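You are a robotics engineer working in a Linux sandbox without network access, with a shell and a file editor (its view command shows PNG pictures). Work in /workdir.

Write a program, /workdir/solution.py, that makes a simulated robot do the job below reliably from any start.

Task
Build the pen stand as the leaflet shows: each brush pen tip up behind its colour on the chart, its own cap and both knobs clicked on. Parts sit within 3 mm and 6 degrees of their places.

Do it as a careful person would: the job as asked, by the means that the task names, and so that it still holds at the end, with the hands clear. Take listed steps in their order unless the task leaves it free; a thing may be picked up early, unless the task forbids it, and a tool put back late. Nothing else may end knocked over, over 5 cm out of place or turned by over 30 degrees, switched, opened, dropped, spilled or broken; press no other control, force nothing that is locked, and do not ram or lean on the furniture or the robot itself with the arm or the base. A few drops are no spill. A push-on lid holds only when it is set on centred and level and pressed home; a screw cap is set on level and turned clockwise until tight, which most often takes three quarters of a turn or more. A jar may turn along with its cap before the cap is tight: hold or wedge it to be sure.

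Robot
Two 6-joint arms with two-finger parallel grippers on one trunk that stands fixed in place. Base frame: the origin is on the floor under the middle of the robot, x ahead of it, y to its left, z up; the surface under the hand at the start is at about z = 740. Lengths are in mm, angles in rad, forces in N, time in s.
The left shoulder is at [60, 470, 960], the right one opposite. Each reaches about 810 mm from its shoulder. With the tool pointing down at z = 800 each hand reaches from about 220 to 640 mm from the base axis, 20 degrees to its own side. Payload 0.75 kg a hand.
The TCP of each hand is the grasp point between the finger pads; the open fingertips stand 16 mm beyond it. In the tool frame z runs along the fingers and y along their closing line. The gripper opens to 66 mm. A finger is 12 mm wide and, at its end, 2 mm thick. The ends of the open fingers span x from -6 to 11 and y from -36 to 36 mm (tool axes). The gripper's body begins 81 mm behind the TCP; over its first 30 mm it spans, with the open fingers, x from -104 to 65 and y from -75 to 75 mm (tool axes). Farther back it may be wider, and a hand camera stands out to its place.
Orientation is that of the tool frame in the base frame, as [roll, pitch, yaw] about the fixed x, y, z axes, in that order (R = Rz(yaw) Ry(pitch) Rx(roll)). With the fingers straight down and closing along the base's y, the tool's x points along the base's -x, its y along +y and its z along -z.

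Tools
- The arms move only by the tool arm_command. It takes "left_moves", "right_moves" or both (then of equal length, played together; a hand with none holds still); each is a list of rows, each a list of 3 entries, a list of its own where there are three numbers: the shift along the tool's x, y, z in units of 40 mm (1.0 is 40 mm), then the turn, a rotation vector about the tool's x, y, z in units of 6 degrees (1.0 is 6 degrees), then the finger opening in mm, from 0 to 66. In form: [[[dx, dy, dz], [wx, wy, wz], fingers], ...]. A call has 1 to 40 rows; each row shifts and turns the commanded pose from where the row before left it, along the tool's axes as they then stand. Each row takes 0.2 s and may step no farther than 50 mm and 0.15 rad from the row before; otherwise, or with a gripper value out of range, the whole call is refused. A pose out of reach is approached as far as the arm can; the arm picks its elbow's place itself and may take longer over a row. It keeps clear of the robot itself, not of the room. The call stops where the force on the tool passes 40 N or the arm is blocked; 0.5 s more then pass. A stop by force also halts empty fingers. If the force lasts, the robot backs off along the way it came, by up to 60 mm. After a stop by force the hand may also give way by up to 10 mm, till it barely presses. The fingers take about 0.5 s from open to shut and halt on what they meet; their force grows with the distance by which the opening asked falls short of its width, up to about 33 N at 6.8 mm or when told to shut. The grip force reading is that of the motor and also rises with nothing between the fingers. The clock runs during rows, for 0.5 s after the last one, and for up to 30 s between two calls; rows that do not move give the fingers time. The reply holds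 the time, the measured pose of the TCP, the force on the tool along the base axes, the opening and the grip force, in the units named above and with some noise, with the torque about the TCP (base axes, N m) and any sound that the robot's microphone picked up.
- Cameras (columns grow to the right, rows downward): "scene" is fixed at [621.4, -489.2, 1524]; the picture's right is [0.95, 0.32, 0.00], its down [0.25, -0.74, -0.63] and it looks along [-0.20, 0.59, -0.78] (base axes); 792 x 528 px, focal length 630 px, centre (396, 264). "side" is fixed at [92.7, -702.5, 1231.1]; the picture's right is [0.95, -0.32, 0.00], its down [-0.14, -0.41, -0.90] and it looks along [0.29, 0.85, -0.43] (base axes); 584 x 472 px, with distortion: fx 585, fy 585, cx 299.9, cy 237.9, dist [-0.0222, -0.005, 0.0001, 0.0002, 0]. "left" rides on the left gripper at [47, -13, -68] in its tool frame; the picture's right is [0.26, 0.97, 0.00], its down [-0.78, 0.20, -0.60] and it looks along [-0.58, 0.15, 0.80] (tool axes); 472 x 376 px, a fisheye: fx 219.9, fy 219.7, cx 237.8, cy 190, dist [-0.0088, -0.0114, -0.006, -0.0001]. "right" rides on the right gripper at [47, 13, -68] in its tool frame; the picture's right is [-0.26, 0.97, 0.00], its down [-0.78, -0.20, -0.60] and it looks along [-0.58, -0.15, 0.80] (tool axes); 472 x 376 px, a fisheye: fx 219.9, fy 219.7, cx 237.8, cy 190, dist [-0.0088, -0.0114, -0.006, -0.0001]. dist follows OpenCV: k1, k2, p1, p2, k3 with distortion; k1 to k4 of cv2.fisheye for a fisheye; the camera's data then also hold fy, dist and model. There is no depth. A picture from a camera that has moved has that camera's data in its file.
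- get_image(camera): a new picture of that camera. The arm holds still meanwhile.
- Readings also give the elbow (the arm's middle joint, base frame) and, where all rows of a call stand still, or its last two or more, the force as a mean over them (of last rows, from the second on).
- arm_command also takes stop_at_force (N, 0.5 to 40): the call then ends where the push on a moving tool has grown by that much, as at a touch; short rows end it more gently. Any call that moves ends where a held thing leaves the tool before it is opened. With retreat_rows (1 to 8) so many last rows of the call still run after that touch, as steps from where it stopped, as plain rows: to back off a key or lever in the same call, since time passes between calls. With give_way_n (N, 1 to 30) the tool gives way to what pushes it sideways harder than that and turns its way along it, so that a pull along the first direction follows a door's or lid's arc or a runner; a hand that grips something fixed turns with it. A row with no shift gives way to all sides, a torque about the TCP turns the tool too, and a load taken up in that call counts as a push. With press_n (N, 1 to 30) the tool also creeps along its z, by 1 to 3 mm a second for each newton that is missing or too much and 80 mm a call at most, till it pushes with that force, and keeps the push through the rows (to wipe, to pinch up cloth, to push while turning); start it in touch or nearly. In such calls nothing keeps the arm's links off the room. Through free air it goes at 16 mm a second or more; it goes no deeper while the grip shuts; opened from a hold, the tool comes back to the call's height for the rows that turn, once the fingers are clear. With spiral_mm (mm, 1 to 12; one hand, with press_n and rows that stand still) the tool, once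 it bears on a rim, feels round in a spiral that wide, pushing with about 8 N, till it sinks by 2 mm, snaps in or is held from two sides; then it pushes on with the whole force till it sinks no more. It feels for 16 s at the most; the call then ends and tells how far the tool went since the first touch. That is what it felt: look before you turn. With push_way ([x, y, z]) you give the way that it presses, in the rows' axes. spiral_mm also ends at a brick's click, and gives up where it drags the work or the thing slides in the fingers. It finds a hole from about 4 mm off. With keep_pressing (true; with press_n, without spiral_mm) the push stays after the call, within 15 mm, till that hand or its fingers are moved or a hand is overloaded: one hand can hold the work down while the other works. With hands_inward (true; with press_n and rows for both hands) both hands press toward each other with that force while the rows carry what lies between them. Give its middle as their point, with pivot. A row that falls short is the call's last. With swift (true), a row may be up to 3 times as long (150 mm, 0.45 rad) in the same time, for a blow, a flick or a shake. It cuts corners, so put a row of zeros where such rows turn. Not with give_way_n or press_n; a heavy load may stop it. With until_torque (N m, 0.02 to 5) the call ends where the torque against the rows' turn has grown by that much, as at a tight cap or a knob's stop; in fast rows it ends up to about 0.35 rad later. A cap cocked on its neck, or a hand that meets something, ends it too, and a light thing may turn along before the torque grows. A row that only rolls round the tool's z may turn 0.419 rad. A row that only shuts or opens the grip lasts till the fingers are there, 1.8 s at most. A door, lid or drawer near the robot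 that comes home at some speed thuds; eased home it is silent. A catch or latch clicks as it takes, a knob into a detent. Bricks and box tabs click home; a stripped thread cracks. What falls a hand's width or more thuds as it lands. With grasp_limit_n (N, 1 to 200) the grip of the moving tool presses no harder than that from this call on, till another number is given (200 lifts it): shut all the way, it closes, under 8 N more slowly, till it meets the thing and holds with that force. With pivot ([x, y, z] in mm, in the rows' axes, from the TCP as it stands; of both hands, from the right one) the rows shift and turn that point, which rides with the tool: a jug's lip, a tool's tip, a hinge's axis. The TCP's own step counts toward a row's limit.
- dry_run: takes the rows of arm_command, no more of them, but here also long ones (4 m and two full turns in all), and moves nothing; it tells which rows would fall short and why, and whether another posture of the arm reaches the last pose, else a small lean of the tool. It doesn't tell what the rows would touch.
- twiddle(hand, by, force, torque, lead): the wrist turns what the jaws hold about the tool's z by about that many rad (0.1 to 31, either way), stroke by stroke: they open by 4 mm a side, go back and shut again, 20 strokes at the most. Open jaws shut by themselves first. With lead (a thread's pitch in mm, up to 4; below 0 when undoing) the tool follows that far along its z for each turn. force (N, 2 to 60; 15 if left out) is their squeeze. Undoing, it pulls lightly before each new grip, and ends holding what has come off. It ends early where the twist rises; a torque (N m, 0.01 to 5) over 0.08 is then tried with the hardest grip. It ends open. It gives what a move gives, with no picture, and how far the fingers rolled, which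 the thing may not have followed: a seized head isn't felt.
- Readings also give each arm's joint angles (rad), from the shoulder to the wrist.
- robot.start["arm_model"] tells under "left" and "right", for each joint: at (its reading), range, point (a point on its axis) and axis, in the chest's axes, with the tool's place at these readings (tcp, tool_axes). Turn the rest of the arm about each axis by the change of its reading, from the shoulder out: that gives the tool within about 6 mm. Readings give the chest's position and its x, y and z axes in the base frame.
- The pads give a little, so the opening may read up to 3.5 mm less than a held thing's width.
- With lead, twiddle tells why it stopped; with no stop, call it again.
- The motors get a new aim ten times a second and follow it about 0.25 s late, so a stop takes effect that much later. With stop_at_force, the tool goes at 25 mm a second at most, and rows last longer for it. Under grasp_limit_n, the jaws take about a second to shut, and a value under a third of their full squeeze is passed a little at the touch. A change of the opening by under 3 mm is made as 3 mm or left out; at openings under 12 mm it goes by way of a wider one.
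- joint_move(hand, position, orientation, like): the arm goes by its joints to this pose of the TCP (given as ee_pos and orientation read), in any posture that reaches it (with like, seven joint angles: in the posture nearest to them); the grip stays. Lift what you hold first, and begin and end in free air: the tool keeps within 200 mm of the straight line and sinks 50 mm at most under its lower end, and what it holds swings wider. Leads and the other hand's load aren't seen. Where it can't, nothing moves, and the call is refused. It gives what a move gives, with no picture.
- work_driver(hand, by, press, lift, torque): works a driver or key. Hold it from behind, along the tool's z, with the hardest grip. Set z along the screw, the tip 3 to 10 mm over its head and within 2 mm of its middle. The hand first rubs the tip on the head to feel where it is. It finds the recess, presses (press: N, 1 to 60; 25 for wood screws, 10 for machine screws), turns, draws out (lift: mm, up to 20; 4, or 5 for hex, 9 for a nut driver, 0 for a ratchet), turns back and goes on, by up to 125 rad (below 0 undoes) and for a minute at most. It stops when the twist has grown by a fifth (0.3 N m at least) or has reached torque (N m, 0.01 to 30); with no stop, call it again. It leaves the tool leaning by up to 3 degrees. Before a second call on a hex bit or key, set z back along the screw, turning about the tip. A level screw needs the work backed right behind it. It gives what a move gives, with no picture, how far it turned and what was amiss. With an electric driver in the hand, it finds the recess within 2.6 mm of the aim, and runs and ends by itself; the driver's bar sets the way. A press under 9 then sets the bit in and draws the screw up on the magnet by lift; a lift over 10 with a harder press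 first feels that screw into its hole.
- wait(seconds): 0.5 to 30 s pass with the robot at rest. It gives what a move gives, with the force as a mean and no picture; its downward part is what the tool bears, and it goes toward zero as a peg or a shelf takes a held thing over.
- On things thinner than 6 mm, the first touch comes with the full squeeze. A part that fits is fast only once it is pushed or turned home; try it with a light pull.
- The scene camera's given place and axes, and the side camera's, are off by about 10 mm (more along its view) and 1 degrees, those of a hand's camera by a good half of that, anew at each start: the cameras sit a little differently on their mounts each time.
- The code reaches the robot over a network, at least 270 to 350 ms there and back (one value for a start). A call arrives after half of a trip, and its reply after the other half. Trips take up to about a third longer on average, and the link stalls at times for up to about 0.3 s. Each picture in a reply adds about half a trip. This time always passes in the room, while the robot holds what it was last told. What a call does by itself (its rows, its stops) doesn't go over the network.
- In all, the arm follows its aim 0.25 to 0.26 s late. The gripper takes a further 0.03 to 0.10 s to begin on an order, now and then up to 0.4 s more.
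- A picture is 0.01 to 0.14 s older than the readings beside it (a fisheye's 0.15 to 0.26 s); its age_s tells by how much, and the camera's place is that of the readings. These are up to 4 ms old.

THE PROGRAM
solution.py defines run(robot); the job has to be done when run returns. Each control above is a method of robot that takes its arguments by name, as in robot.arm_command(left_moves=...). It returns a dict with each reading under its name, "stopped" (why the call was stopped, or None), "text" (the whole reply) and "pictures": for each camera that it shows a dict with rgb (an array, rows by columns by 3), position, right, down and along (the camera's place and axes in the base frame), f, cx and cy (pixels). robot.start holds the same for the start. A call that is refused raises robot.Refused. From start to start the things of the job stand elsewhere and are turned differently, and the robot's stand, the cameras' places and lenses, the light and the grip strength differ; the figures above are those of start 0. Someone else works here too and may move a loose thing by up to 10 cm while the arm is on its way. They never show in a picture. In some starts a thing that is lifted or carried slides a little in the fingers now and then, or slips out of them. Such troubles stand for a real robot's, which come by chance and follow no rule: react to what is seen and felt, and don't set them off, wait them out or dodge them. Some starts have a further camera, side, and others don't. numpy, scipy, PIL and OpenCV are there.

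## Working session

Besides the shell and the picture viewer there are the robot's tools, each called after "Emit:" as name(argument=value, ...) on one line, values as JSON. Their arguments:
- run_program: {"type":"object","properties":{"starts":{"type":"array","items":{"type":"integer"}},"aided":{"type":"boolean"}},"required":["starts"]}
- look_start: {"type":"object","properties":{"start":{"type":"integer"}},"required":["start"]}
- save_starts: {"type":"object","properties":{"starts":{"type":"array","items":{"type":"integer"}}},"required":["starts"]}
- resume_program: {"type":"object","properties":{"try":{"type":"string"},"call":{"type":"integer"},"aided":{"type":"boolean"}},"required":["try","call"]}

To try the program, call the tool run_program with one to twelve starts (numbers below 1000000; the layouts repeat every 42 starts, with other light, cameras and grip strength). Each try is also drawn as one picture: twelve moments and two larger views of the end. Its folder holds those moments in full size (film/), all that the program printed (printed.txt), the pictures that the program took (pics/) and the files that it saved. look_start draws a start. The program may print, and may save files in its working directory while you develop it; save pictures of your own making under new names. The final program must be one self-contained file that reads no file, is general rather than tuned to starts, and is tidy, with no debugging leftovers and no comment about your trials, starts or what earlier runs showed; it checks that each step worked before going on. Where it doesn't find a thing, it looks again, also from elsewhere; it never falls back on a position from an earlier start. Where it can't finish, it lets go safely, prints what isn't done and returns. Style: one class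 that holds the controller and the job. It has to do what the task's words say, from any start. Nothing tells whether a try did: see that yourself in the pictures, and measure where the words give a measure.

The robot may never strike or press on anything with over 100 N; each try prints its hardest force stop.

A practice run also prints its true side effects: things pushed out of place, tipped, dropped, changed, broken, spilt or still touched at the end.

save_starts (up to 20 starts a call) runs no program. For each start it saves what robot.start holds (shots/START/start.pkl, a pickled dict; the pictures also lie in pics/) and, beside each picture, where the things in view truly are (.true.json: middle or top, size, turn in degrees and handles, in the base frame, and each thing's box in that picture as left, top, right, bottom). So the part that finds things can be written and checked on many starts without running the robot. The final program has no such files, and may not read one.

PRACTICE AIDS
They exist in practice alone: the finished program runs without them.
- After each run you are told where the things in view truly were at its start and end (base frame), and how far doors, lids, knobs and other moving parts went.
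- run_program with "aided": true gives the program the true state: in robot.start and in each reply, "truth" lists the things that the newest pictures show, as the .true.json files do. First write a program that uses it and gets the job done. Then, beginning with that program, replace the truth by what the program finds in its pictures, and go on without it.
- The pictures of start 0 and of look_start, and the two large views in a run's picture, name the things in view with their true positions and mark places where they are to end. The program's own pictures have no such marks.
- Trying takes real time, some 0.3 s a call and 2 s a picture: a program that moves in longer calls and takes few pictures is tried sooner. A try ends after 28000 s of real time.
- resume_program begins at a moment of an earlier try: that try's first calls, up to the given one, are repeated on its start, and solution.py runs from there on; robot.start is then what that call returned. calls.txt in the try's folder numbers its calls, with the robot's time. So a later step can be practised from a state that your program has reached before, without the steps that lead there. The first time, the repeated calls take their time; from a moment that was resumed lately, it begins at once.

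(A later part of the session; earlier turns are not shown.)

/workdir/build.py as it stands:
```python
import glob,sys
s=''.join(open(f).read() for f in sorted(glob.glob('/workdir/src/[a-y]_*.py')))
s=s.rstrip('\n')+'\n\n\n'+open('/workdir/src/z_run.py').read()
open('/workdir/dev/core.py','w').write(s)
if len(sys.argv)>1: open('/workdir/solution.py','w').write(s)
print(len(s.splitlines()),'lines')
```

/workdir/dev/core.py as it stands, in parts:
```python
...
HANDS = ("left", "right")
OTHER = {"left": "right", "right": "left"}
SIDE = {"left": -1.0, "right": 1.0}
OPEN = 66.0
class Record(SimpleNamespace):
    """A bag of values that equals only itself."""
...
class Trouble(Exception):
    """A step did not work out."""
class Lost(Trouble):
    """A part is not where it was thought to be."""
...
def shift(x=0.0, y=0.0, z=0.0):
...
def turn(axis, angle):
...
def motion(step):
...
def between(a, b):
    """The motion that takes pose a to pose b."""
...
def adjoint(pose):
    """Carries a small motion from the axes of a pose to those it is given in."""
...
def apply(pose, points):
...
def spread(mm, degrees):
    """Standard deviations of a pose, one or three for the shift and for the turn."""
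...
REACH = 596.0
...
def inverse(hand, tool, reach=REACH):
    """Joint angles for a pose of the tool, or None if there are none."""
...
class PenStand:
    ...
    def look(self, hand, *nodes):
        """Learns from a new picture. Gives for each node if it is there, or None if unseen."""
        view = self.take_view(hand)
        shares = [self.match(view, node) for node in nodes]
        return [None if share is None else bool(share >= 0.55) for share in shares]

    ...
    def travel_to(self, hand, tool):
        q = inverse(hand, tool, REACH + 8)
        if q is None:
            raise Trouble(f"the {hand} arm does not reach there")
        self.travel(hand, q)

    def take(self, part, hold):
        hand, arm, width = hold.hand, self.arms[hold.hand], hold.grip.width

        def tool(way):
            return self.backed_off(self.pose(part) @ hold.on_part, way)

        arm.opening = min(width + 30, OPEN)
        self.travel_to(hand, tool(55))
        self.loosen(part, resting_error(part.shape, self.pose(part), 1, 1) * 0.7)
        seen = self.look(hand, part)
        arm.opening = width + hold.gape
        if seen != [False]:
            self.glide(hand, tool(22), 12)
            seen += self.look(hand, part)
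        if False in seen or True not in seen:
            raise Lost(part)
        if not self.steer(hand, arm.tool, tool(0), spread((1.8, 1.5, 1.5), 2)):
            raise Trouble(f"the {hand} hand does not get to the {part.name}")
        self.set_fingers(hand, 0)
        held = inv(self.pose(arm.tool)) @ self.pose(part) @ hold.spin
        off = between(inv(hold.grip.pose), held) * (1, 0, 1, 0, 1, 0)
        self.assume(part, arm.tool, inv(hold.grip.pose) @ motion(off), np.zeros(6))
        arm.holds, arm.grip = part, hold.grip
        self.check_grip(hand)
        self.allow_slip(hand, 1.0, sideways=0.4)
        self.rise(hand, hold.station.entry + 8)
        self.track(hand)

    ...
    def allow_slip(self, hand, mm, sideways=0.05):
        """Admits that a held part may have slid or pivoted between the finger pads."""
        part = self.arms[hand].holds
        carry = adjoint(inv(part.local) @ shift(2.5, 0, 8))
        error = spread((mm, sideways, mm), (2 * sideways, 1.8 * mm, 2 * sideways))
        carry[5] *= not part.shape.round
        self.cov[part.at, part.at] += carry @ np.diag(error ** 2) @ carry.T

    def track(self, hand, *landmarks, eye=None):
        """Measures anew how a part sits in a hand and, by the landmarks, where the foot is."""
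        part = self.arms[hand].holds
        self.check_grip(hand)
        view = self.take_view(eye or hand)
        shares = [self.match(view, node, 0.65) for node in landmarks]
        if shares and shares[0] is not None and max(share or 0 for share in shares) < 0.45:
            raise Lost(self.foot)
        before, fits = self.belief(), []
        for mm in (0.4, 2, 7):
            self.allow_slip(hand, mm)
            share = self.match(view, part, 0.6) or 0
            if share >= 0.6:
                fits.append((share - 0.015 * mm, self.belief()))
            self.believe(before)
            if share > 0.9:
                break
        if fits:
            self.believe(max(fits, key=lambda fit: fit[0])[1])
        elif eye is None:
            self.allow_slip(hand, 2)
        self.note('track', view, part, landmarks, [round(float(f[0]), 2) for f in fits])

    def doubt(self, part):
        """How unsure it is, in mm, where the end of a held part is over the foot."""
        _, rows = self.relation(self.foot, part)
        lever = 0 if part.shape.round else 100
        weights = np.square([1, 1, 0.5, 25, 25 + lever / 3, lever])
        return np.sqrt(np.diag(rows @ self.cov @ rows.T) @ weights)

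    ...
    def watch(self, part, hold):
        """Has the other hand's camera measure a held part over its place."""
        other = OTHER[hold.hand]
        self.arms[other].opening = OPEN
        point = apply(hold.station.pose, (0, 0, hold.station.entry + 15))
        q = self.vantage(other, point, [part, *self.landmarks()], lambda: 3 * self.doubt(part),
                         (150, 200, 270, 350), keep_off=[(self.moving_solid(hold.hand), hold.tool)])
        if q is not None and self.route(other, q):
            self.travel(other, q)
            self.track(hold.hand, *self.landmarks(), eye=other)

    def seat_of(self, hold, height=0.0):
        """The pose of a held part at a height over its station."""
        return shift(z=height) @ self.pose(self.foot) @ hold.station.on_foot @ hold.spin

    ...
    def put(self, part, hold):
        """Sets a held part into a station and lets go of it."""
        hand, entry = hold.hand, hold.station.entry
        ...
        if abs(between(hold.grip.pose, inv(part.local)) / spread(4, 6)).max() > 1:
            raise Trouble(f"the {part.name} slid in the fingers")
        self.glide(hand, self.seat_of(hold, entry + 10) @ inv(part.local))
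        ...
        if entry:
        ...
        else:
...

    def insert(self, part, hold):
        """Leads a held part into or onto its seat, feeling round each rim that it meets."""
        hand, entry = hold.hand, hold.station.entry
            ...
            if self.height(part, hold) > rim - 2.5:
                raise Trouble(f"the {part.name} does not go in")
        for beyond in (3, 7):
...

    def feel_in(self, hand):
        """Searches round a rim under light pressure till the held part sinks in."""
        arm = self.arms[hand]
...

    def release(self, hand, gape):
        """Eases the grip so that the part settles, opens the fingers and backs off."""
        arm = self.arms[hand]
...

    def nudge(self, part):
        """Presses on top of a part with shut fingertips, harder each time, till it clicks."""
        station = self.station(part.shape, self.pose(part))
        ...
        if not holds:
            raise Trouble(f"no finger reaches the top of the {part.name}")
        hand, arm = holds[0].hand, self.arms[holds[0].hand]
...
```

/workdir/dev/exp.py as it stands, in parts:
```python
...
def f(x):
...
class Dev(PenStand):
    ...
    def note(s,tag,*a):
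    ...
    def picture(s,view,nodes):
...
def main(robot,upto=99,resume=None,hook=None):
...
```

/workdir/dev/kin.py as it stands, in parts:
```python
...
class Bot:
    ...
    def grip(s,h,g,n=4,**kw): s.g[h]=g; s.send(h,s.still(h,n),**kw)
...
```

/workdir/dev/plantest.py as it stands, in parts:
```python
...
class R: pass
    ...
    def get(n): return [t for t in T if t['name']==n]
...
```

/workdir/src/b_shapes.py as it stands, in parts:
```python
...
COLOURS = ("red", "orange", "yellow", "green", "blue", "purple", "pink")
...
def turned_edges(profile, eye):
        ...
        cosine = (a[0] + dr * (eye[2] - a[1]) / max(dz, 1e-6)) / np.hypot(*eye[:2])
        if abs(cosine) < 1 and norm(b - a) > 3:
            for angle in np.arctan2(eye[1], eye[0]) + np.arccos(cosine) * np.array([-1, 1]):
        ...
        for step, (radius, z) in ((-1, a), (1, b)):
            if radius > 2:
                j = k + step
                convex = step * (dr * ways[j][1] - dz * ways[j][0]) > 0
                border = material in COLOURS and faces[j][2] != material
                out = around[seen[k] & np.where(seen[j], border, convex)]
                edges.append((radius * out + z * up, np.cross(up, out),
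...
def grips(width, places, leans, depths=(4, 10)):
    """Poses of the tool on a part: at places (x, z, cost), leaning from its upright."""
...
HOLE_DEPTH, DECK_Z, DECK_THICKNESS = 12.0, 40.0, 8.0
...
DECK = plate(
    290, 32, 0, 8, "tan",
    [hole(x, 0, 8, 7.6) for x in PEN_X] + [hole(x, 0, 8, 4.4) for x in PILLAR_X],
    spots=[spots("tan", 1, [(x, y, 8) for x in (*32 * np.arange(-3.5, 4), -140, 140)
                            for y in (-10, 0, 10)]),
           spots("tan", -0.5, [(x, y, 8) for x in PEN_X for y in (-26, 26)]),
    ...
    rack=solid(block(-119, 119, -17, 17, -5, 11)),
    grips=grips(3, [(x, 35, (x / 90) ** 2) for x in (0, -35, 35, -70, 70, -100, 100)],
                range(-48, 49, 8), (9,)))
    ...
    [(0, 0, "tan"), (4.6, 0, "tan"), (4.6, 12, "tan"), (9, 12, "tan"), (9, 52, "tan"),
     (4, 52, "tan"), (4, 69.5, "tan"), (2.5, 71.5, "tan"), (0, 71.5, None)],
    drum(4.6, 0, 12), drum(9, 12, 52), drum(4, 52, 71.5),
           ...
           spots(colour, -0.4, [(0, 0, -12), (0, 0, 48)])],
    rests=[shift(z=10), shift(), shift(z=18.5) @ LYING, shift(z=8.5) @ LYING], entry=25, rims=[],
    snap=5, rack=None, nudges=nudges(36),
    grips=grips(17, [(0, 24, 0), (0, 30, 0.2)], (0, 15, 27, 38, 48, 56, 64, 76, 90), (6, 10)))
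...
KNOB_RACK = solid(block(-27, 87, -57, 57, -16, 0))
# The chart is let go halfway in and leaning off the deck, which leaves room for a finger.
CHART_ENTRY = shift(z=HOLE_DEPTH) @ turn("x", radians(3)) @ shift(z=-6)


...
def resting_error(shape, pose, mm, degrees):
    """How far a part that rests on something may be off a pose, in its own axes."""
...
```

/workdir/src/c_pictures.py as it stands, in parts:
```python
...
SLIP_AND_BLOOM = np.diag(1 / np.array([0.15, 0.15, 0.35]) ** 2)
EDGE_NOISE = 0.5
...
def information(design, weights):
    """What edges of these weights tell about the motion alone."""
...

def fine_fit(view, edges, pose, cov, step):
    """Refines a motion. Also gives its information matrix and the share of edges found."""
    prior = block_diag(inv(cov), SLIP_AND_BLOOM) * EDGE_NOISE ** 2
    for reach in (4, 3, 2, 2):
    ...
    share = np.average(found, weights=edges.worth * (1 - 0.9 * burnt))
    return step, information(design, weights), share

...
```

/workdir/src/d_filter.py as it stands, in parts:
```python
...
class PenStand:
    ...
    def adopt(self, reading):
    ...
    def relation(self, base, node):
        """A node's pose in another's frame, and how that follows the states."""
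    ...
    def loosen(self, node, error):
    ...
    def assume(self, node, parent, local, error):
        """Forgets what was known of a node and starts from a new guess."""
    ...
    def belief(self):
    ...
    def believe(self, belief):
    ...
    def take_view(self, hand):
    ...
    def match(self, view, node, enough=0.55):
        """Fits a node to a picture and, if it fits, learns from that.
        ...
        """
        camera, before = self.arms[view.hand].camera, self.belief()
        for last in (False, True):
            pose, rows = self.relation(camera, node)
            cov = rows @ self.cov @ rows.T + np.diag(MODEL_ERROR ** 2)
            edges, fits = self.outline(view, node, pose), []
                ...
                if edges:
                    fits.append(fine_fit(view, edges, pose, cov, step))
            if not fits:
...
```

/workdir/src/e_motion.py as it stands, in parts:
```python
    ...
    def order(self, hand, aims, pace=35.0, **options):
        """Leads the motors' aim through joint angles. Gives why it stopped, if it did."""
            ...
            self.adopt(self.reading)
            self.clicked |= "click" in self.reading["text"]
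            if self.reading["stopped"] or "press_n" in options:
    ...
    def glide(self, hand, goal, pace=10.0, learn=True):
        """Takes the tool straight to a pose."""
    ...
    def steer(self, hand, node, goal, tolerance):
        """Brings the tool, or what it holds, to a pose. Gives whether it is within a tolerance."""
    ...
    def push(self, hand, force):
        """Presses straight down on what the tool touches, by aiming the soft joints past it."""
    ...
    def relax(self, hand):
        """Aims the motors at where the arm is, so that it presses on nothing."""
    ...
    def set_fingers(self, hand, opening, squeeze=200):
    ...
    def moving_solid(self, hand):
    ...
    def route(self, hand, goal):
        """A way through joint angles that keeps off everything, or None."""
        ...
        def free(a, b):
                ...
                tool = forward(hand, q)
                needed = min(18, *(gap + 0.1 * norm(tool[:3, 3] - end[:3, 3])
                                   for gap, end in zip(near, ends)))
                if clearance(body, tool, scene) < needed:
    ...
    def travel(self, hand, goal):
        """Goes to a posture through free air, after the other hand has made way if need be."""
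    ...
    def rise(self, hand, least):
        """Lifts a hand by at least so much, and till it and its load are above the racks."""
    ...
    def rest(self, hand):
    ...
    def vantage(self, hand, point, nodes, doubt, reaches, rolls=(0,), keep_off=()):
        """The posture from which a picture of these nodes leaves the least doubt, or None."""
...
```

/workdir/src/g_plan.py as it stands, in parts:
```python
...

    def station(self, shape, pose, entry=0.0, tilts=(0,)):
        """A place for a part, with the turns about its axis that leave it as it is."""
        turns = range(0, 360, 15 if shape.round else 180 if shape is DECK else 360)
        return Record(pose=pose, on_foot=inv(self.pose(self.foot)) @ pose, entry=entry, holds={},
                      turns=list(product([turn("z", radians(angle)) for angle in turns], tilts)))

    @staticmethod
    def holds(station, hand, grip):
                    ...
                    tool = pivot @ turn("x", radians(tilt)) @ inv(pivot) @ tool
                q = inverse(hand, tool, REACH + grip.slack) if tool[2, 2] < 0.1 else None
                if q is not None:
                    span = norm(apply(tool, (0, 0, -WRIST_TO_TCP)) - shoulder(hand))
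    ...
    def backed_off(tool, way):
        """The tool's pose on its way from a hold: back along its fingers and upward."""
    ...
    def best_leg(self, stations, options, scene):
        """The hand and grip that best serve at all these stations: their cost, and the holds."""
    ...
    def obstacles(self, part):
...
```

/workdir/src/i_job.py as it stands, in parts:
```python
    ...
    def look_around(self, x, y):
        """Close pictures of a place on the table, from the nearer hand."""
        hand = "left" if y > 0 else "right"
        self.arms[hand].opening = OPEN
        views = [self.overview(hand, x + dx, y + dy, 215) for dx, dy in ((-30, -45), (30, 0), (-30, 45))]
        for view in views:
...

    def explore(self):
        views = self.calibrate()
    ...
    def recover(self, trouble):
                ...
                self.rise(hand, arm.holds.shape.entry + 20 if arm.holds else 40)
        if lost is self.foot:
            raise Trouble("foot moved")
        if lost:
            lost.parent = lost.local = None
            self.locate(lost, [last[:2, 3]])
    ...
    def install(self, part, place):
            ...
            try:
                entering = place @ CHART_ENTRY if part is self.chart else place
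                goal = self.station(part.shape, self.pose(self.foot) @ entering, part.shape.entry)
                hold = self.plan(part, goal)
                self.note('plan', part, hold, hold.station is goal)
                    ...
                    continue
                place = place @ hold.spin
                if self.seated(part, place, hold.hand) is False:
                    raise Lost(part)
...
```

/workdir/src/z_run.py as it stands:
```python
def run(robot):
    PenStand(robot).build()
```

View /workdir/v/a.png

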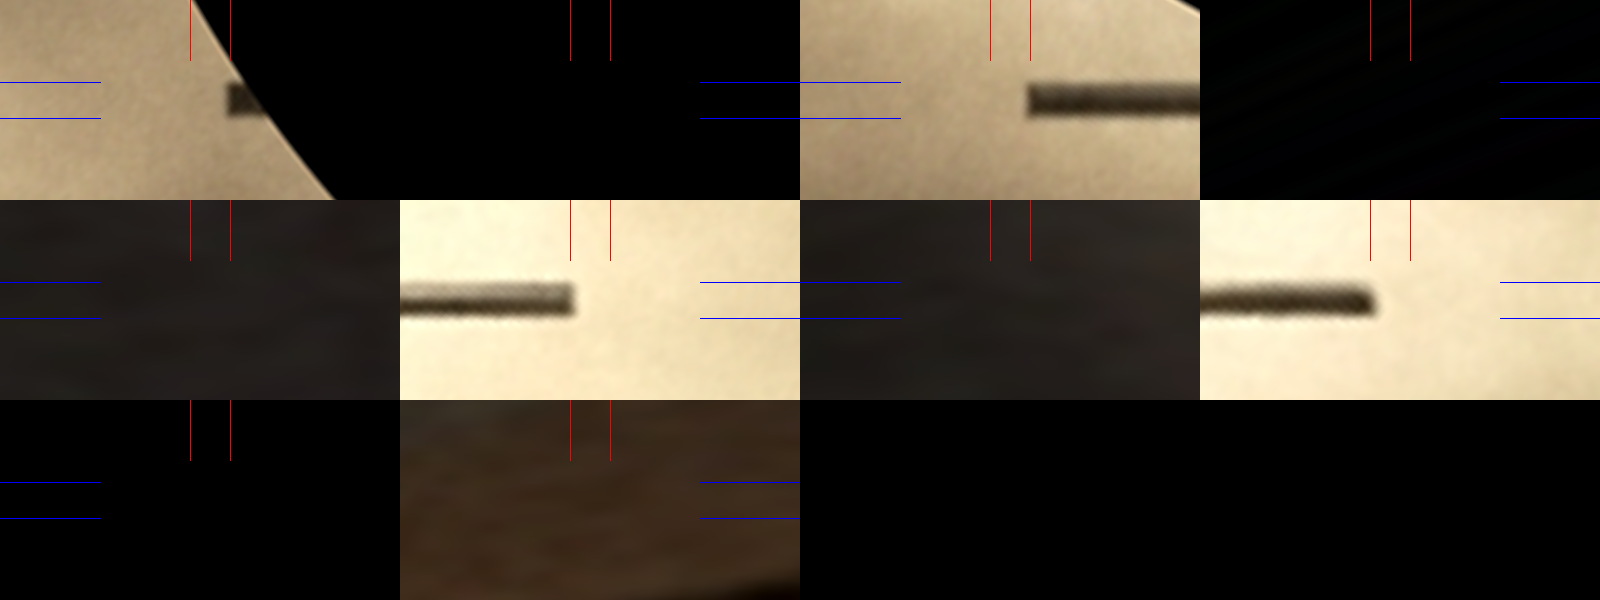

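```bash
cd /workdir; cat dev/plantest.py; cat dev/ins.py | head -50; python3 - <<'E'
import re
def sub(f,a,b,n=1):
    s=open(f).read(); assert a in s,(f,a); open(f,'w').write(s.replace(a,b,n))
B='src/b_shapes.py'
sub(B,'''            if radius > 2:''','''            if radius > 3 and material:''')
sub(B,'''        if abs(cosine) < 1 and norm(b - a) > 3:''','''        if abs(cosine) < 1 and norm(b - a) > 3 and material:''')
sub(B,'''(4, 69.5, "tan"), (2.5, 71.5, "tan"), (0, 71.5, None)],''','''(4, 69.5, None), (2.5, 71.5, None), (0, 71.5, None)],''')
sub(B,'''                border = material in COLOURS and faces[j][2] != material
                out = around[seen[k] & np.where(seen[j], border, convex)]''','''                border = material in COLOURS and faces[j][2] != material
                out = around[seen[k] & np.where(seen[j], border, convex and bool(faces[j][2]))]''')
sub(B,'''    grips=grips(3, [(x, 35, (x / 90) ** 2) for x in (0, -35, 35, -70, 70, -100, 100)],''','''    grips=grips(3, [(x, 35, (100 - abs(x)) / 15) for x in (-100, 100, -80, 80, -55, 55)],''')
sub(B,'''# The chart is let go halfway in and leaning off the deck, which leaves room for a finger.
CHART_ENTRY = shift(z=HOLE_DEPTH) @ turn("x", radians(3)) @ shift(z=-6)
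''','''# The chart goes in with either lower corner first, short of the slot's end. It is let go
# with that corner halfway in, and leaning off the deck, which leaves room for a finger.
CHART_ENTRIES = [shift(end * 108.5, 0, HOLE_DEPTH) @ turn("x", radians(3)) @ shift(z=-6)
                 @ turn("y", end * radians(2.5)) @ shift(-end * 112) for end in (-1, 1)]
''')
C='src/c_pictures.py'
sub(C,'''def fine_fit(view, edges, pose, cov, step):
    """Refines a motion. Also gives its information matrix and the share of edges found."""
    prior = block_diag(inv(cov), SLIP_AND_BLOOM) * EDGE_NOISE ** 2''','''def fine_fit(view, edges, pose, cov, step, trust=1.0):
    """Refines a motion. Also gives its information matrix and the share of edges found."""
    prior = block_diag(inv(cov), SLIP_AND_BLOOM) * EDGE_NOISE ** 2 / trust''')
sub(C,'''information(design, weights), share''','''information(design, trust * weights), share''')
D='src/d_filter.py'
sub(D,'''        camera, before = self.arms[view.hand].camera, self.belief()
''','''        camera, before = self.arms[view.hand].camera, self.belief()
        # A part in the camera's own hand shows the same errors in every picture.
        trust = 0.25 if node is self.arms[view.hand].holds else 1.0
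''')
sub(D,'fine_fit(view, edges, pose, cov, step))','fine_fit(view, edges, pose, cov, step, trust))')
E='src/e_motion.py'
sub(E,'''self.clicked |= "click" in self.reading["text"]''','''self.clicked |= any(sound in str(self.reading.get("heard")) for sound in ("snap", "click"))''')
sub(E,'''                needed = min(18, *(gap + 0.1 * norm(tool[:3, 3] - end[:3, 3])
                                   for gap, end in zip(near, ends)))''','''                needed = min(18, *(gap + max(0.1, 0.1 - gap / 40) * norm((tool - end)[:3, 3])
                                   for gap, end in zip(near, ends)))''')
G='src/g_plan.py'
sub(G,'''    def station(self, shape, pose, entry=0.0, tilts=(0,)):
        """A place for a part, with the turns about its axis that leave it as it is."""
        turns = range(0, 360, 15 if shape.round else 180 if shape is DECK else 360)
        return Record(pose=pose, on_foot=inv(self.pose(self.foot)) @ pose, entry=entry, holds={},
                      turns=list(product([turn("z", radians(angle)) for angle in turns], tilts)))
''','''    def station(self, shape, pose, entry=0.0, tilts=(0,), spins=None):
        """A place for a part, with the turns from there that serve as well."""
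        angles = range(0, 360, 15 if shape.round else 180 if shape is DECK else 360)
        spins = spins or [turn("z", radians(angle)) for angle in angles]
        return Record(pose=pose, on_foot=inv(self.pose(self.foot)) @ pose, entry=entry, holds={},
                      turns=list(product(spins, tilts)))
''')
sub(G,'''                q = inverse(hand, tool, REACH + grip.slack) if tool[2, 2] < 0.1 else None
''','''                handy = tool[2, 2] < 0.1 and spin[2, 0] * grip.pose[0, 3] <= 0
                q = inverse(hand, tool, REACH + grip.slack) if handy else None
''')
E
cat > src/h_work.py <<'E'
    # ------------------------------------------------------------ taking and putting

    def look(self, hand, *nodes):
        """Learns from a new picture. Gives for each node if it is there, or None if unseen."""
        view = self.take_view(hand)
        shares = [self.match(view, node) for node in nodes]
        return [None if share is None else bool(share >= 0.55) for share in shares]

    def holder(self, part):
        return next((hand for hand, arm in self.arms.items() if arm.holds is part), None)

    def travel_to(self, hand, tool):
        q = inverse(hand, tool, REACH + 8)
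        if q is None:
            raise Trouble(f"the {hand} arm does not reach there")
        self.rest(OTHER[hand])
        self.travel(hand, q)

    def take(self, part, hold):
        hand, arm, width = hold.hand, self.arms[hold.hand], hold.grip.width

        def tool(way):
            return self.backed_off(self.pose(part) @ hold.on_part, way)

        arm.opening = min(width + 30, OPEN)
        self.travel_to(hand, tool(55))
        self.loosen(part, resting_error(part.shape, self.pose(part), 1, 1) * 0.7)
        seen = self.look(hand, part)
        arm.opening = width + hold.gape
        if seen != [False]:
            self.glide(hand, tool(22), 12)
            seen += self.look(hand, part)
        if False in seen or True not in seen:
            raise Lost(part)
        if not self.steer(hand, arm.tool, tool(0), spread((1.8, 1.5, 1.5), 2)):
            raise Trouble(f"the {hand} hand does not get to the {part.name}")
        self.set_fingers(hand, 0)
        held = inv(self.pose(arm.tool)) @ self.pose(part) @ hold.spin
        off = between(inv(hold.grip.pose), held) * (1, 0, 1, 0, 1, 0)
        self.assume(part, arm.tool, inv(hold.grip.pose) @ motion(off), np.zeros(6))
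        arm.holds, arm.grip = part, hold.grip
        self.check_grip(hand)
        self.allow_slip(hand, 0.7, 1.0, sideways=0.3)
        self.rise(hand, hold.station.entry + 8)
        self.track(hand)

    def check_grip(self, hand):
        arm = self.arms[hand]
        if not max(arm.grip.width - 4.5, 1.5) < arm.width < arm.grip.width + 3:
            raise Lost(arm.holds)

    def allow_slip(self, hand, mm, degrees, sideways=0.05):
        """Admits that a held part may have slid or pivoted between the finger pads."""
        part = self.arms[hand].holds
        carry = adjoint(inv(part.local) @ shift(2.5, 0, 8))
        error = spread((mm, sideways, mm), (2 * sideways, degrees, 2 * sideways))
        carry[5] *= not part.shape.round
        self.cov[part.at, part.at] += carry @ np.diag(error ** 2) @ carry.T

    def track(self, hand, *landmarks, eye=None):
        """Measures anew how a part sits in a hand and, by the landmarks, where the foot is."""
        part = self.arms[hand].holds
        self.check_grip(hand)
        view = self.take_view(eye or hand)
        shares = [self.match(view, node, 0.65) for node in landmarks]
        if shares and shares[0] is not None and max(share or 0 for share in shares) < 0.45:
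            raise Lost(self.foot)
        before, fits = self.belief(), []
        for mm, degrees, unlikely in ((0.15, 0.25, 0), (2, 3.5, 0.1), (7, 12, 0.18)):
            self.allow_slip(hand, mm, degrees)
            share = self.match(view, part, 0.6) or 0
            if share >= 0.6:
                fits.append((share - unlikely, self.belief()))
            self.believe(before)
            if share > 0.88:
                break
        if fits:
            self.believe(max(fits, key=lambda fit: fit[0])[1])
        elif eye is None:
            self.allow_slip(hand, 1, 2)
        self.note('track', view, part, landmarks, [round(float(f[0]), 2) for f in fits])

    def doubt(self, part):
        """How unsure it is, in mm, where the end of a held part is over the foot."""
        _, rows = self.relation(self.foot, part)
        lever = 0 if part.shape.round else 100
        weights = np.square([1, 1, 0.5, 25, 25 + lever / 3, lever])
        return np.sqrt(np.diag(rows @ self.cov @ rows.T) @ weights)

    def landmarks(self):
        return [node for node in (self.foot, self.deck) if self.foot in (node, node.parent)]

    def watch(self, part, hold):
        """Has the other hand's camera measure a held part over its place."""
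        other = OTHER[hold.hand]
        self.arms[other].opening = OPEN
        point = apply(hold.station.pose, (0, 0, hold.station.entry + 15))
        q = self.vantage(other, point, [part, *self.landmarks()], lambda: 3 * self.doubt(part),
                         (150, 200, 270, 350), keep_off=[(self.moving_solid(hold.hand), hold.tool)])
        if q is not None and self.route(other, q):
            self.travel(other, q)
            self.track(hold.hand, *self.landmarks(), eye=other)

    def seat_of(self, hold, height=0.0):
        """The pose of a held part at a height over its station."""
        return shift(z=height) @ self.pose(self.foot) @ hold.station.on_foot @ hold.spin

    def height(self, part, hold):
        """How far the held part still has to go down, where it is gripped."""
        return (self.pose(self.arms[hold.hand].tool) - self.seat_of(hold) @ inv(part.local))[2, 3]

    def sink(self, part, hold, rims, floor=-6.0):
        """Lowers a held part till it bears on something, by short steps where it may touch."""
        height = self.height(part, hold)
        while height > floor + 1:
            ahead = max([rim for rim in rims if rim < height + 3], default=0)
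            goal = max(min(height - 4, ahead + 3), floor)
            self.glide(hold.hand, self.seat_of(hold, goal) @ inv(part.local), 6, learn=False)
            self.note('down', part, self.seat_of(hold))
            last, height = height, self.height(part, hold)
            if last - height < 0.35 * min(last - goal, 4):
                break
        return height

    def put(self, part, hold):
        """Sets a held part into a station and lets go of it."""
        hand, entry = hold.hand, hold.station.entry
        self.loosen(self.foot, spread((0.4, 0.4, 0), (0, 0, 0.1)))
        self.travel_to(hand, self.seat_of(hold, entry + 25) @ inv(part.local))
        self.track(hand, *self.landmarks())
        if abs(between(hold.grip.pose, inv(part.local)) / spread(4, 6)).max() > 1:
            raise Trouble(f"the {part.name} slid in the fingers")
        self.glide(hand, self.seat_of(hold, entry + 10) @ inv(part.local))
        self.track(hand, *self.landmarks())
        if entry:
            self.insert(part, hold)
        else:
            self.sink(part, hold, ())
        self.release(hand, hold.gape)

    def insert(self, part, hold):
        """Leads a held part into or onto its seat, feeling round each rim that it meets."""
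        hand, shape = hold.hand, part.shape
        if self.doubt(part) > (1.5 if shape.round else 2.0):
            self.watch(part, hold)
        tolerance = spread((0.8, 0.8, 2), (0.9, 0.9, 3 if shape.round else 0.35))
        self.steer(hand, part, self.seat_of(hold, hold.station.entry + 4), tolerance)
        self.note('above', part, self.seat_of(hold, hold.station.entry + 4))
        self.clicked, stuck = False, np.inf
        while True:
            height = self.sink(part, hold, shape.rims, 0 if part is self.chart else -6)
            if height < shape.snap + 3:
                break
            if height > stuck - 2:
                self.allow_slip(hand, 1, 3)
                raise Trouble(f"the {part.name} does not go in")
            stuck = height
            self.feel_in(hand)
            self.note('felt', part, self.seat_of(hold))
            if self.height(part, hold) > stuck - 2:
                raise Trouble(f"the {part.name} does not go in")
        if part is self.chart:
            to_the_end = shift(-np.sign(hold.spin[2, 0]) * 6.5)
            self.glide(hand, self.seat_of(hold) @ to_the_end @ inv(part.local), 3, learn=False)
            self.note('down', part, self.seat_of(hold))
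        for force in (12, 20, 28) if shape.snap else ():
            if not self.clicked:
                self.push(hand, force)
                self.note('down', part, self.seat_of(hold))
        self.relax(hand)

    def feel_in(self, hand):
        """Searches round a rim under light pressure till the held part sinks in."""
        arm = self.arms[hand]
        down = -self.pose(arm.tool)[2, :3]
        arm.adrift = not self.order(hand, [arm.aim] * 2, press_n=4, spiral_mm=3,
                                    push_way=down.tolist())
        self.loosen(self.foot, spread((0.6, 0.6, 0), (0, 0, 0.2)))
        self.allow_slip(hand, 0.7, 1.5)
        self.track(hand, *self.landmarks())

    def release(self, hand, gape):
        """Eases the grip so that the part settles, opens the fingers and backs off."""
        arm = self.arms[hand]
        part, pose = arm.holds, self.pose(arm.holds)
        self.set_fingers(hand, 0, 2)
        self.set_fingers(hand, arm.grip.width + gape)
        arm.holds = None
        self.assume(part, None, pose, resting_error(part.shape, pose, 2, 3))
        self.loosen(self.foot, spread((1, 1, 0), (0, 0, 0.3)))
        self.glide(hand, self.backed_off(self.pose(arm.tool), 55), learn=False)

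    def nudge(self, part):
        """Presses on top of a part with shut fingertips, harder each time, till it clicks."""
        station = self.station(part.shape, self.pose(part))
        _, holds = self.best_leg([station], product(HANDS, part.shape.nudges), self.obstacles(part))
        if not holds:
            raise Trouble(f"no finger reaches the top of the {part.name}")
        hand, arm = holds[0].hand, self.arms[holds[0].hand]

        def tool(height):
            return shift(z=height) @ self.pose(part) @ holds[0].on_part

        arm.opening = 0.0
        self.travel_to(hand, tool(22))
        self.look(hand, *self.landmarks(), part)
        self.steer(hand, arm.tool, tool(5), spread(1.3, 3))
        self.glide(hand, tool(-2), 4, learn=False)
        for force in (14, 22, 30):
            if not self.clicked:
                self.push(hand, force)
                self.note('push', force, self.clicked, between(tool(0), self.pose(arm.tool))[:3])
        self.rise(hand, 30)
        self.loosen(self.foot, spread((1, 1, 0), (0, 0, 0.3)))
        return hand

E
python3 - <<'E'
def sub(f,a,b,n=1):
    s=open(f).read(); assert a in s,(f,a); open(f,'w').write(s.replace(a,b,n))
I='src/i_job.py'
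sub(I,'''                entering = place @ CHART_ENTRY if part is self.chart else place
                goal = self.station(part.shape, self.pose(self.foot) @ entering, part.shape.entry)
''','''                goal = self.station(part.shape, self.pose(self.foot) @ place, part.shape.entry,
                                    spins=CHART_ENTRIES if part is self.chart else None)
''')
sub(I,'''                place = place @ hold.spin
''','''                place = place if part is self.chart else place @ hold.spin
''')
sub(I,'''        if lost is self.foot:
            raise Trouble("foot moved")
        if lost:
''','''        if lost is self.foot:
            self.locate_foot()
        elif lost:
''')
sub(I,'''    def explore(self):''','''    def locate_foot(self):
        """Finds the foot again after it was moved, by guesses ever farther from where it was."""
        last, fits = self.foot.local, []
        offsets = sorted(product(range(-120, 121, 24), repeat=2), key=norm)
        for view in self.look_around(*last[:2, 3]):
            self.adopt(view.reading)
            before = self.belief()
            for x, y in offsets:
                self.assume(self.foot, None, last @ shift(x, y), spread((12, 12, 0.3), (0.1, 0.1, 6)))
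                share = self.match(view, self.foot, 0.8) or 0
                if share >= 0.8:
                    fits.append((share + (self.match(view, self.foot, 0.8) or 0), self.belief()))
                self.believe(before)
                if fits and fits[-1][0] > 1.92:
                    break
            if fits:
                self.believe(max(fits, key=lambda fit: fit[0])[1])
                break
        self.adopt(self.reading)
        if not fits:
            raise Trouble("the foot is not to be seen")

    def explore(self):''')
sub(I,'''        hand = "left" if y > 0 else "right"
        self.arms[hand].opening = OPEN
''','''        hand = min(HANDS, key=lambda hand: (bool(self.arms[hand].holds), y * SIDE[hand]))
        self.arms[hand].opening = OPEN
        self.rest(OTHER[hand])
''')
E
python3 build.py; cat > solution.py <<'E'
import sys; sys.path[:0]=['/workdir/dev']
from exp import *
def run(robot): main(robot,upto=99)
E
```

```text
import sys; sys.path[:0]=['/workdir/dev']
from tap import *
class R: pass
def scene(s):
    r=R(); r.start=util.load(s); ps=PenStand(r); T=util.truth(s); rng=np.random.default_rng(s)
    def get(n): return [t for t in T if t['name']==n]
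    def up(t,h): return shift(*t['centre'])@turn('z',radians(t['yaw']))@shift(z=h)
    ps.foot.local=up(T[0],12); ps.deck.local=up(get('pen deck')[0],-4); ps.chart.local=up(get('colour chart')[0],-20)
    F=[(EASEL,shift(*ps.foot.local[:2,3],TABLE)),(DECK.rack,ps.deck.local),(CHART.rack,ps.chart.local)]
    for p,t in zip(ps.pillars,sorted(get('pillar'),key=lambda t:-t['centre'][1])): p.local=up(t,-35.75) if t['tilt']<45 else up(t,0)@LYING@shift(z=-35)
    for p,t in zip(ps.knobs,get('pillar knob')): p.local=up(t,-9); F.append((KNOB.rack,p.local))
    for p,c in zip(ps.pens,COLOURS):
        t=get(c+' brush pen')[0]; p.local=shift(*t['centre'][:2],758.5)@turn('z',radians(t['yaw']+90))@LYING@shift(z=-68.5); F.append((PEN[c].rack,p.local))
    t=get('red brush pen cap')[0]; c0=np.array(t['centre'][:2])
    for p,k in zip(ps.caps,(0,-3,2,-4,-1,1,-2)):
        site=shift(c0[0],c0[1]+40*k,TABLE); F.append((PEG,site)); p.local=site@shift(z=10)
        if rng.random()<.25: p.local=site@turn('z',rng.uniform(0,6.28))@shift(0,15,18.5)@LYING@shift(z=-18)
    ps.furniture=F; return ps
if __name__=='__main__':
  for s in map(int,sys.argv[1:]):
    ps=scene(s); f=ps.foot.local; t0=time.time(); out=[]
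    xs=sorted(PILLAR_X,key=lambda x:-apply(f,(x,0,0))[1])
    jobs=[(p,f@shift(x,ROW_Y,-12)) for p,x in zip(ps.pillars,xs)]+[(ps.deck,f@shift(0,ROW_Y,40))]+[(p,f@shift(x,ROW_Y,48)) for p,x in zip(ps.knobs,xs)]
    jobs+=[(ps.chart,f@shift(0,SLOT_Y,0)@turn('x',radians(4))@shift(z=-5))]+[(p,f@shift(x,ROW_Y,-12)) for p,x in zip(ps.pens,PEN_X)]+[(p,f@shift(x,ROW_Y,100)) for p,x in zip(ps.caps,PEN_X)]
    for p,g in jobs:
        try:
            L=ps.plan(p,ps.station(p.shape,p.local,12,tilts=(0,-4,4,-8,8,-13,13) if p is ps.chart else (0,)),ps.station(p.shape,g,p.shape.entry))
            d=''.join(l.take.hand[0].upper()+f"{np.degrees(np.arccos(-l.take.grip.pose[2,2])):.0f}" for l in L)+f":{sum(l.cost for l in L):.0f}"
            if not p.shape.round: d+=f"x{L[0].take.grip.pose[0,3]:.0f}t{np.degrees(norm(between(L[0].take.bent,L[0].take.grip.pose)[3:])):.0f}g{L[0].put.gape}"
        except Trouble: d='XXX'
        out.append(('|' if p in(ps.deck,ps.knobs[0],ps.chart,ps.pens[0],ps.caps[0]) else '')+('~' if p not in ps.pens and abs(p.local[2,2])<.5 else '')+d); p.local=g
    print(s,round(time.time()-t0),*out,flush=True)
from exp import *
R=np.random.default_rng(5)
def hook(s):
    part,place=s.todo[1]
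    for _ in range(5):
        goal=s.station(part.shape,s.pose(s.foot)@place,12)
        hold=s.plan(part,goal); s.note('plan',part,hold,hold.station is goal)
        if not s.holder(part): s.take(part,hold)
        elif hold.station is goal: break
        else: s.put(part,hold)
    hand=hold.hand; arm=s.arms[hand]
    def at(h,d=(0,0)): return shift(*d,h)@s.pose(s.foot)@hold.station.on_foot@hold.spin
    H=lambda:(s.pose(part)-at(0))[2,3]
    s.travel_to(hand,at(37)@inv(part.local)); s.track(hand,s.foot)
    def attempt(kind,bias):
        out=unit((s.pose(part)[:2,3]-shoulder(hand)[:2])); rad=norm(s.pose(part)[:2,3]-shoulder(hand)[:2])
        if kind=='peck':
            s.steer(hand,part,at(15,bias-.5*out),spread((.8,.8,2),(.9,.9,3))); s.note('above',part,at(15))
            s.glide(hand,at(7,bias-.5*out)@inv(part.local),4,learn=False)
        else:
            A={'zig3':3,'zig5':4.5}[kind]
            s.steer(hand,part,at(15,bias-1*out),spread((1.2,1.2,2),(.9,.9,3))); s.note('above',part,at(15))
            path=[s.posture(hand)]
            for t in np.linspace(0,1,16): path.append(approach(hand,path[-1],at(12.5-5*t,bias+(t-1.2)*out)@inv(part.local)@inv(arm.tool.local)))
            aims,_=s.aims(hand,path[1:])
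            for k,a in enumerate(aims): a[0]=path[k+1][0]-arm.offsets[0]-arm.more_play[:,0].mean()+A/rad*[.5,1,0,-1,0,1,0,-1,0,1,0,-1,0,1,0,0][k]
            s.order(hand,aims)
        s.note('down',part,at(0)); return H()<10.2
    def lift():
        s.glide(hand,shift(z=20-H())@s.pose(arm.tool),6); s.track(hand,s.foot)
    for trial in range(18):
        kind=['peck','zig3','zig5'][trial%3]; bias=R.normal(0,.5,2)
        lift(); ok=attempt(kind,bias); s.log('RESULT',kind,ok,round(H(),1),'bias',bias,'foot',s.foot.local[:2,3])
    for k in range(10):
        lift()
        if attempt(['zig3','zig5','peck'][k%3],0): break
    else: return
    def seat():
        for _ in range(3):
            s.glide(hand,at(-2)@inv(part.local),5,learn=False); s.note('down',part,at(0))
            if H()<.6: break
        s.relax(hand)
    seat(); s.track(hand,s.foot); home=s.pose(arm.tool)
    for style in ['S0']*10+['P0']*10+['S2']*10+['P2']*14:
        s.glide(hand,shift(*R.normal(0,.3,2),2.8)@home,3,learn=False)
        if style[1]=='0':
            s.glide(hand,shift(*R.normal(0,.3,2),-2)@home,3,learn=False); s.relax(hand)
        d=(s.pose(arm.tool)-home)[:3,3]
        if style[0]=='S': s.order(hand,[arm.aim+1e-5]*5,grasp_limit_n=2)
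        s.set_fingers(hand,34); s.take_view(hand)
1773 lines
```

```bash
cd /workdir; sed -i 's/entry=25, rims=\[\],$/entry=25,/; s/^    snap=5, rack=None, nudges=nudges(36),/    rims=[8], snap=5, rack=None, nudges=nudges(36),/' src/b_shapes.py; python3 build.py; grep -n "rims=\[8\]" -B2 dev/core.py
```

```text
1773 lines
453-           spots(colour, -0.4, [(0, 0, -12), (0, 0, 48)])],
454-    rests=[shift(z=10), shift(), shift(z=18.5) @ LYING, shift(z=8.5) @ LYING], entry=25,
455:    rims=[8], snap=5, rack=None, nudges=nudges(36),
```

Emit:
run_program(starts=[27,14,24], aided=true)

```text
start 27: the program ran to its end; ended at 416 s after 212 calls; force stops 0; side effects: pen chart is still touched; picture: runs/021_start27/film.png
truly, at the start (base frame, mm): pen stand foot middle [462.0, 62.0, 752.0], turned -89.0 degrees; pillar middle [557.0, 8.0, 776.0], turned 56.0 degrees; pillar middle [500.0, -156.0, 776.0], turned -175.0 degrees; pen deck middle [363.0, -146.0, 756.0], turned -95.0 degrees; colour chart middle [559.0, 221.0, 765.0], turned -93.0 degrees; red brush pen middle [305.0, 132.0, 759.0], turned -85.0 degrees; orange brush pen middle [296.0, 240.0, 759.0], turned -85.0 degrees; yellow brush pen middle [312.0, 59.0, 759.0], turned -85.0 degrees; green brush pen middle [299.0, 204.0, 759.0], turned -85.0 degrees; blue brush pen middle [293.0, 274.0, 759.0], turned -85.0 degrees; purple brush pen middle [309.0, 95.0, 759.0], turned -85.0 degrees; pink brush pen middle [302.0, 167.0, 759.0], turned -85.0 degrees; pillar knob middle [488.0, -225.0, 765.0], turned -85.0 degrees; pillar knob middle [494.0, -285.0, 765.0], turned -85.0 degrees; red brush pen cap middle [250.0, -84.0, 768.0], turned -83.0 degrees; orange brush pen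 cap middle [265.0, -203.0, 768.0], turned -83.0 degrees
truly, at the end (base frame, mm): pen stand foot middle [462.0, 62.0, 752.0], turned -89.0 degrees; pillar middle [468.0, 192.0, 787.0], turned 132.0 degrees; pillar middle [473.0, -68.0, 787.0], turned -160.0 degrees; pen deck middle [470.0, 62.0, 808.0], turned -89.0 degrees; colour chart middle [563.0, 221.0, 802.0], turned -92.0 degrees; red brush pen middle [305.0, 132.0, 759.0], turned -85.0 degrees; orange brush pen middle [296.0, 240.0, 759.0], turned -85.0 degrees; yellow brush pen middle [312.0, 59.0, 759.0], turned -85.0 degrees; green brush pen middle [299.0, 204.0, 759.0], turned -85.0 degrees; blue brush pen middle [293.0, 274.0, 759.0], turned -85.0 degrees; purple brush pen middle [309.0, 95.0, 759.0], turned -85.0 degrees; pink brush pen middle [302.0, 167.0, 759.0], turned -85.0 degrees; pillar knob middle [468.0, 192.0, 821.0], turned 23.0 degrees; pillar knob middle [473.0, -68.0, 821.0], turned -83.0 degrees; red brush pen cap middle [250.0, -84.0, 768.0], turned -83.0 degrees; orange brush pen cap middle [265.0, -203.0, 768.0], turned -83.0 degrees
212 no free way for the left hand
212 no free way for the left hand
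212 no free way for the left hand
212 no free way for the left hand
212 no free way for the left hand
212 no free way for the left hand
212 no free way for the left hand
212 no free way for the left hand
212 no free way for the left hand
Traceback (most recent call last):
  File "/workdir/dev/core.py", line 1767, in build
    self.install(part, place)
    ~~~~~~~~~~~~^^^^^^^^^^^^^
  File "/workdir/dev/exp.py", line 51, in install
    super().install(part,place); s.log('=== done',part.name,round(s.reading['time']))
    ~~~~~~~~~~~~~~~^^^^^^^^^^^^
  File "/workdir/dev/core.py", line 1750, in install
    raise Trouble(f"the {part.name} is not in its place")
core.Trouble: the chart is not in its place
calls 212 real 411 robot 332

start 14: the program ran to its end; ended at 1069 s after 569 calls; force stops 6, the hardest at 44 N; side effects: brush pen pink is still touched; picture: runs/021_start14/film.png
truly, at the start (base frame, mm): pen stand foot middle [460.0, 50.0, 752.0], turned -86.0 degrees; pillar middle [586.0, -296.0, 776.0], turned 69.0 degrees; pillar middle [620.0, -235.0, 776.0], turned 2.0 degrees; pen deck middle [354.0, -121.0, 756.0], turned -92.0 degrees; colour chart middle [587.0, 294.0, 765.0], turned -82.0 degrees; red brush pen middle [300.0, 176.0, 759.0], turned -95.0 degrees; orange brush pen middle [309.0, 284.0, 759.0], turned -95.0 degrees; yellow brush pen middle [293.0, 104.0, 759.0], turned -95.0 degrees; green brush pen middle [306.0, 248.0, 759.0], turned -95.0 degrees; blue brush pen middle [312.0, 319.0, 759.0], turned -95.0 degrees; purple brush pen middle [296.0, 139.0, 759.0], turned -95.0 degrees; pink brush pen middle [303.0, 211.0, 759.0], turned -95.0 degrees; pillar knob middle [454.0, -157.0, 765.0], turned -82.0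 degrees; pillar knob middle [462.0, -217.0, 765.0], turned -82.0 degrees; red brush pen cap middle [258.0, -114.0, 768.0], turned -86.0 degrees; orange brush pen cap middle [282.0, -229.0, 758.0], turned 173.0 degrees
truly, at the end (base frame, mm): pen stand foot middle [460.0, 50.0, 752.0], turned -86.0 degrees; pillar middle [477.0, -79.0, 787.0], turned 103.0 degrees; pillar middle [459.0, 180.0, 787.0], turned 38.0 degrees; pen deck middle [468.0, 50.0, 808.0], turned -86.0 degrees; colour chart middle [434.0, 49.0, 770.0], turned -86.0 degrees; red brush pen middle [461.0, 147.0, 818.0], turned -47.0 degrees; orange brush pen middle [464.0, 114.0, 818.0], turned -60.0 degrees; yellow brush pen middle [466.0, 83.0, 818.0], turned -45.0 degrees; green brush pen middle [468.0, 50.0, 818.0], turned -81.0 degrees; blue brush pen middle [470.0, 19.0, 818.0], turned -77.0 degrees; purple brush pen middle [472.0, -13.0, 818.0], turned -74.0 degrees; pink brush pen middle [299.0, 214.0, 791.0], turned -94.0 degrees; pillar knob middle [459.0, 180.0, 821.0], turned -18.0 degrees; pillar knob middle [477.0, -79.0, 821.0], turned -65.0 degrees; red brush pen cap middle [258.0, -114.0, 768.0], turned -86.0 degrees; orange brush pen cap middle [282.0, -229.0, 758.0], turned 173.0 degrees
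297 the left hand does not get to the orange pen
307 the left hand does not get to the orange pen
317 the left hand was stopped in row 2 (left hand): the force on the tool passed its limit at 44 N (the readings are from after the stop); the commanded pose is now the measured one
327 the left hand does not get to the orange pen
337 the left hand was stopped in row 3 (left hand): the force on the tool passed its limit at 44 N (the readings are from after the stop); the commanded pose is now the measured one
434 the left hand does not get to the blue pen
444 the left hand was stopped in row 2 (left hand): the force on the tool passed its limit at 41 N (the readings are from after the stop); the commanded pose is now the measured one
454 the left hand does not get to the blue pen
464 the left hand was stopped in row 2 (left hand): the force on the tool passed its limit at 42 N (the readings are from after the stop); the commanded pose is now the measured one
474 the left hand does not get to the blue pen
482 the left hand was stopped in row 2 (left hand): the force on the tool passed its limit at 43 N (the readings are from after the stop); the commanded pose is now the measured one
492 the left hand does not get to the blue pen
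500 the left hand was stopped in row 3 (left hand): the force on the tool passed its limit at 43 N (the readings are from after the stop); the commanded pose is now the measured one
569 no free way for the left hand
569 no free way for the left hand
569 no free way for the left hand
569 no free way for the left hand
569 no free way for the left hand
569 no free way for the left hand
569 no free way for the left hand
569 no free way for the left hand
569 no free way for the left hand
Traceback (most recent call last):
  File "/workdir/dev/core.py", line 1767, in build
    self.install(part, place)
    ~~~~~~~~~~~~^^^^^^^^^^^^^
  File "/workdir/dev/exp.py", line 51, in install
    super().install(part,place); s.log('=== done',part.name,round(s.reading['time']))
    ~~~~~~~~~~~~~~~^^^^^^^^^^^^
  File "/workdir/dev/core.py", line 1750, in install
    raise Trouble(f"the {part.name} is not in its place")
core.Trouble: the pink pen is not in its place
calls 569 real 1073 robot 887

start 24: the program ran to its end; ended at 836 s after 419 calls; force stops 0; side effects: brush pen purple is still touched; picture: runs/021_start24/film.png
truly, at the start (base frame, mm): pen stand foot middle [561.0, 92.0, 752.0], turned -94.0 degrees; pillar middle [453.0, -312.0, 776.0], turned -96.0 degrees; pillar middle [640.0, 87.0, 776.0], turned -150.0 degrees; pen deck middle [462.0, -89.0, 756.0], turned -89.0 degrees; colour chart middle [662.0, 269.0, 765.0], turned -91.0 degrees; red brush pen middle [415.0, 176.0, 759.0], turned -100.0 degrees; orange brush pen middle [434.0, 282.0, 759.0], turned -100.0 degrees; yellow brush pen middle [401.0, 104.0, 759.0], turned -100.0 degrees; green brush pen middle [428.0, 247.0, 759.0], turned -100.0 degrees; blue brush pen middle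 [440.0, 317.0, 759.0], turned -100.0 degrees; purple brush pen middle [408.0, 140.0, 759.0], turned -100.0 degrees; pink brush pen middle [421.0, 210.0, 759.0], turned -100.0 degrees; pillar knob middle [596.0, -143.0, 765.0], turned -120.0 degrees; pillar knob middle [566.0, -195.0, 765.0], turned -120.0 degrees; red brush pen cap middle [381.0, -74.0, 768.0], turned -89.0 degrees; orange brush pen cap middle [383.0, -194.0, 768.0], turned -89.0 degrees
truly, at the end (base frame, mm): pen stand foot middle [561.0, 92.0, 752.0], turned -94.0 degrees; pillar middle [559.0, -38.0, 787.0], turned -151.0 degrees; pillar middle [579.0, 221.0, 787.0], turned -84.0 degrees; pen deck middle [569.0, 91.0, 808.0], turned -95.0 degrees; colour chart middle [535.0, 94.0, 770.0], turned -94.0 degrees; red brush pen middle [576.0, 187.0, 819.0], turned 164.0 degrees; orange brush pen middle [574.0, 155.0, 818.0], turned -36.0 degrees; yellow brush pen middle [571.0, 123.0, 818.0], turned -57.0 degrees; green brush pen middle [569.0, 91.0, 818.0], turned -83.0 degrees; blue brush pen middle [567.0, 60.0, 819.0], turned -67.0 degrees; purple brush pen middle [561.0, 21.0, 902.0], turned -86.0 degrees; pink brush pen middle [422.0, 211.0, 759.0], turned -101.0 degrees; pillar knob middle [579.0, 221.0, 821.0], turned -150.0 degrees; pillar knob middle [559.0, -38.0, 821.0], turned -154.0 degrees; red brush pen cap middle [381.0, -74.0, 768.0], turned -89.0 degrees; orange brush pen cap middle [383.0, -194.0, 768.0], turned -89.0 degrees
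210 the chart is not where it should be
418 the purple pen does not go in
419 no grip takes the purple pen to its place
419 no grip takes the purple pen to its place
419 no grip takes the purple pen to its place
419 no grip takes the purple pen to its place
419 no grip takes the purple pen to its place
419 no grip takes the purple pen to its place
419 no grip takes the purple pen to its place
419 no grip takes the purple pen to its place
Traceback (most recent call last):
  File "/workdir/dev/core.py", line 1767, in build
    self.install(part, place)
    ~~~~~~~~~~~~^^^^^^^^^^^^^
  File "/workdir/dev/exp.py", line 51, in install
    super().install(part,place); s.log('=== done',part.name,round(s.reading['time']))
    ~~~~~~~~~~~~~~~^^^^^^^^^^^^
  File "/workdir/dev/core.py", line 1750, in install
    raise Trouble(f"the {part.name} is not in its place")
core.Trouble: the purple pen is not in its place
calls 419 real 878 robot 772
```

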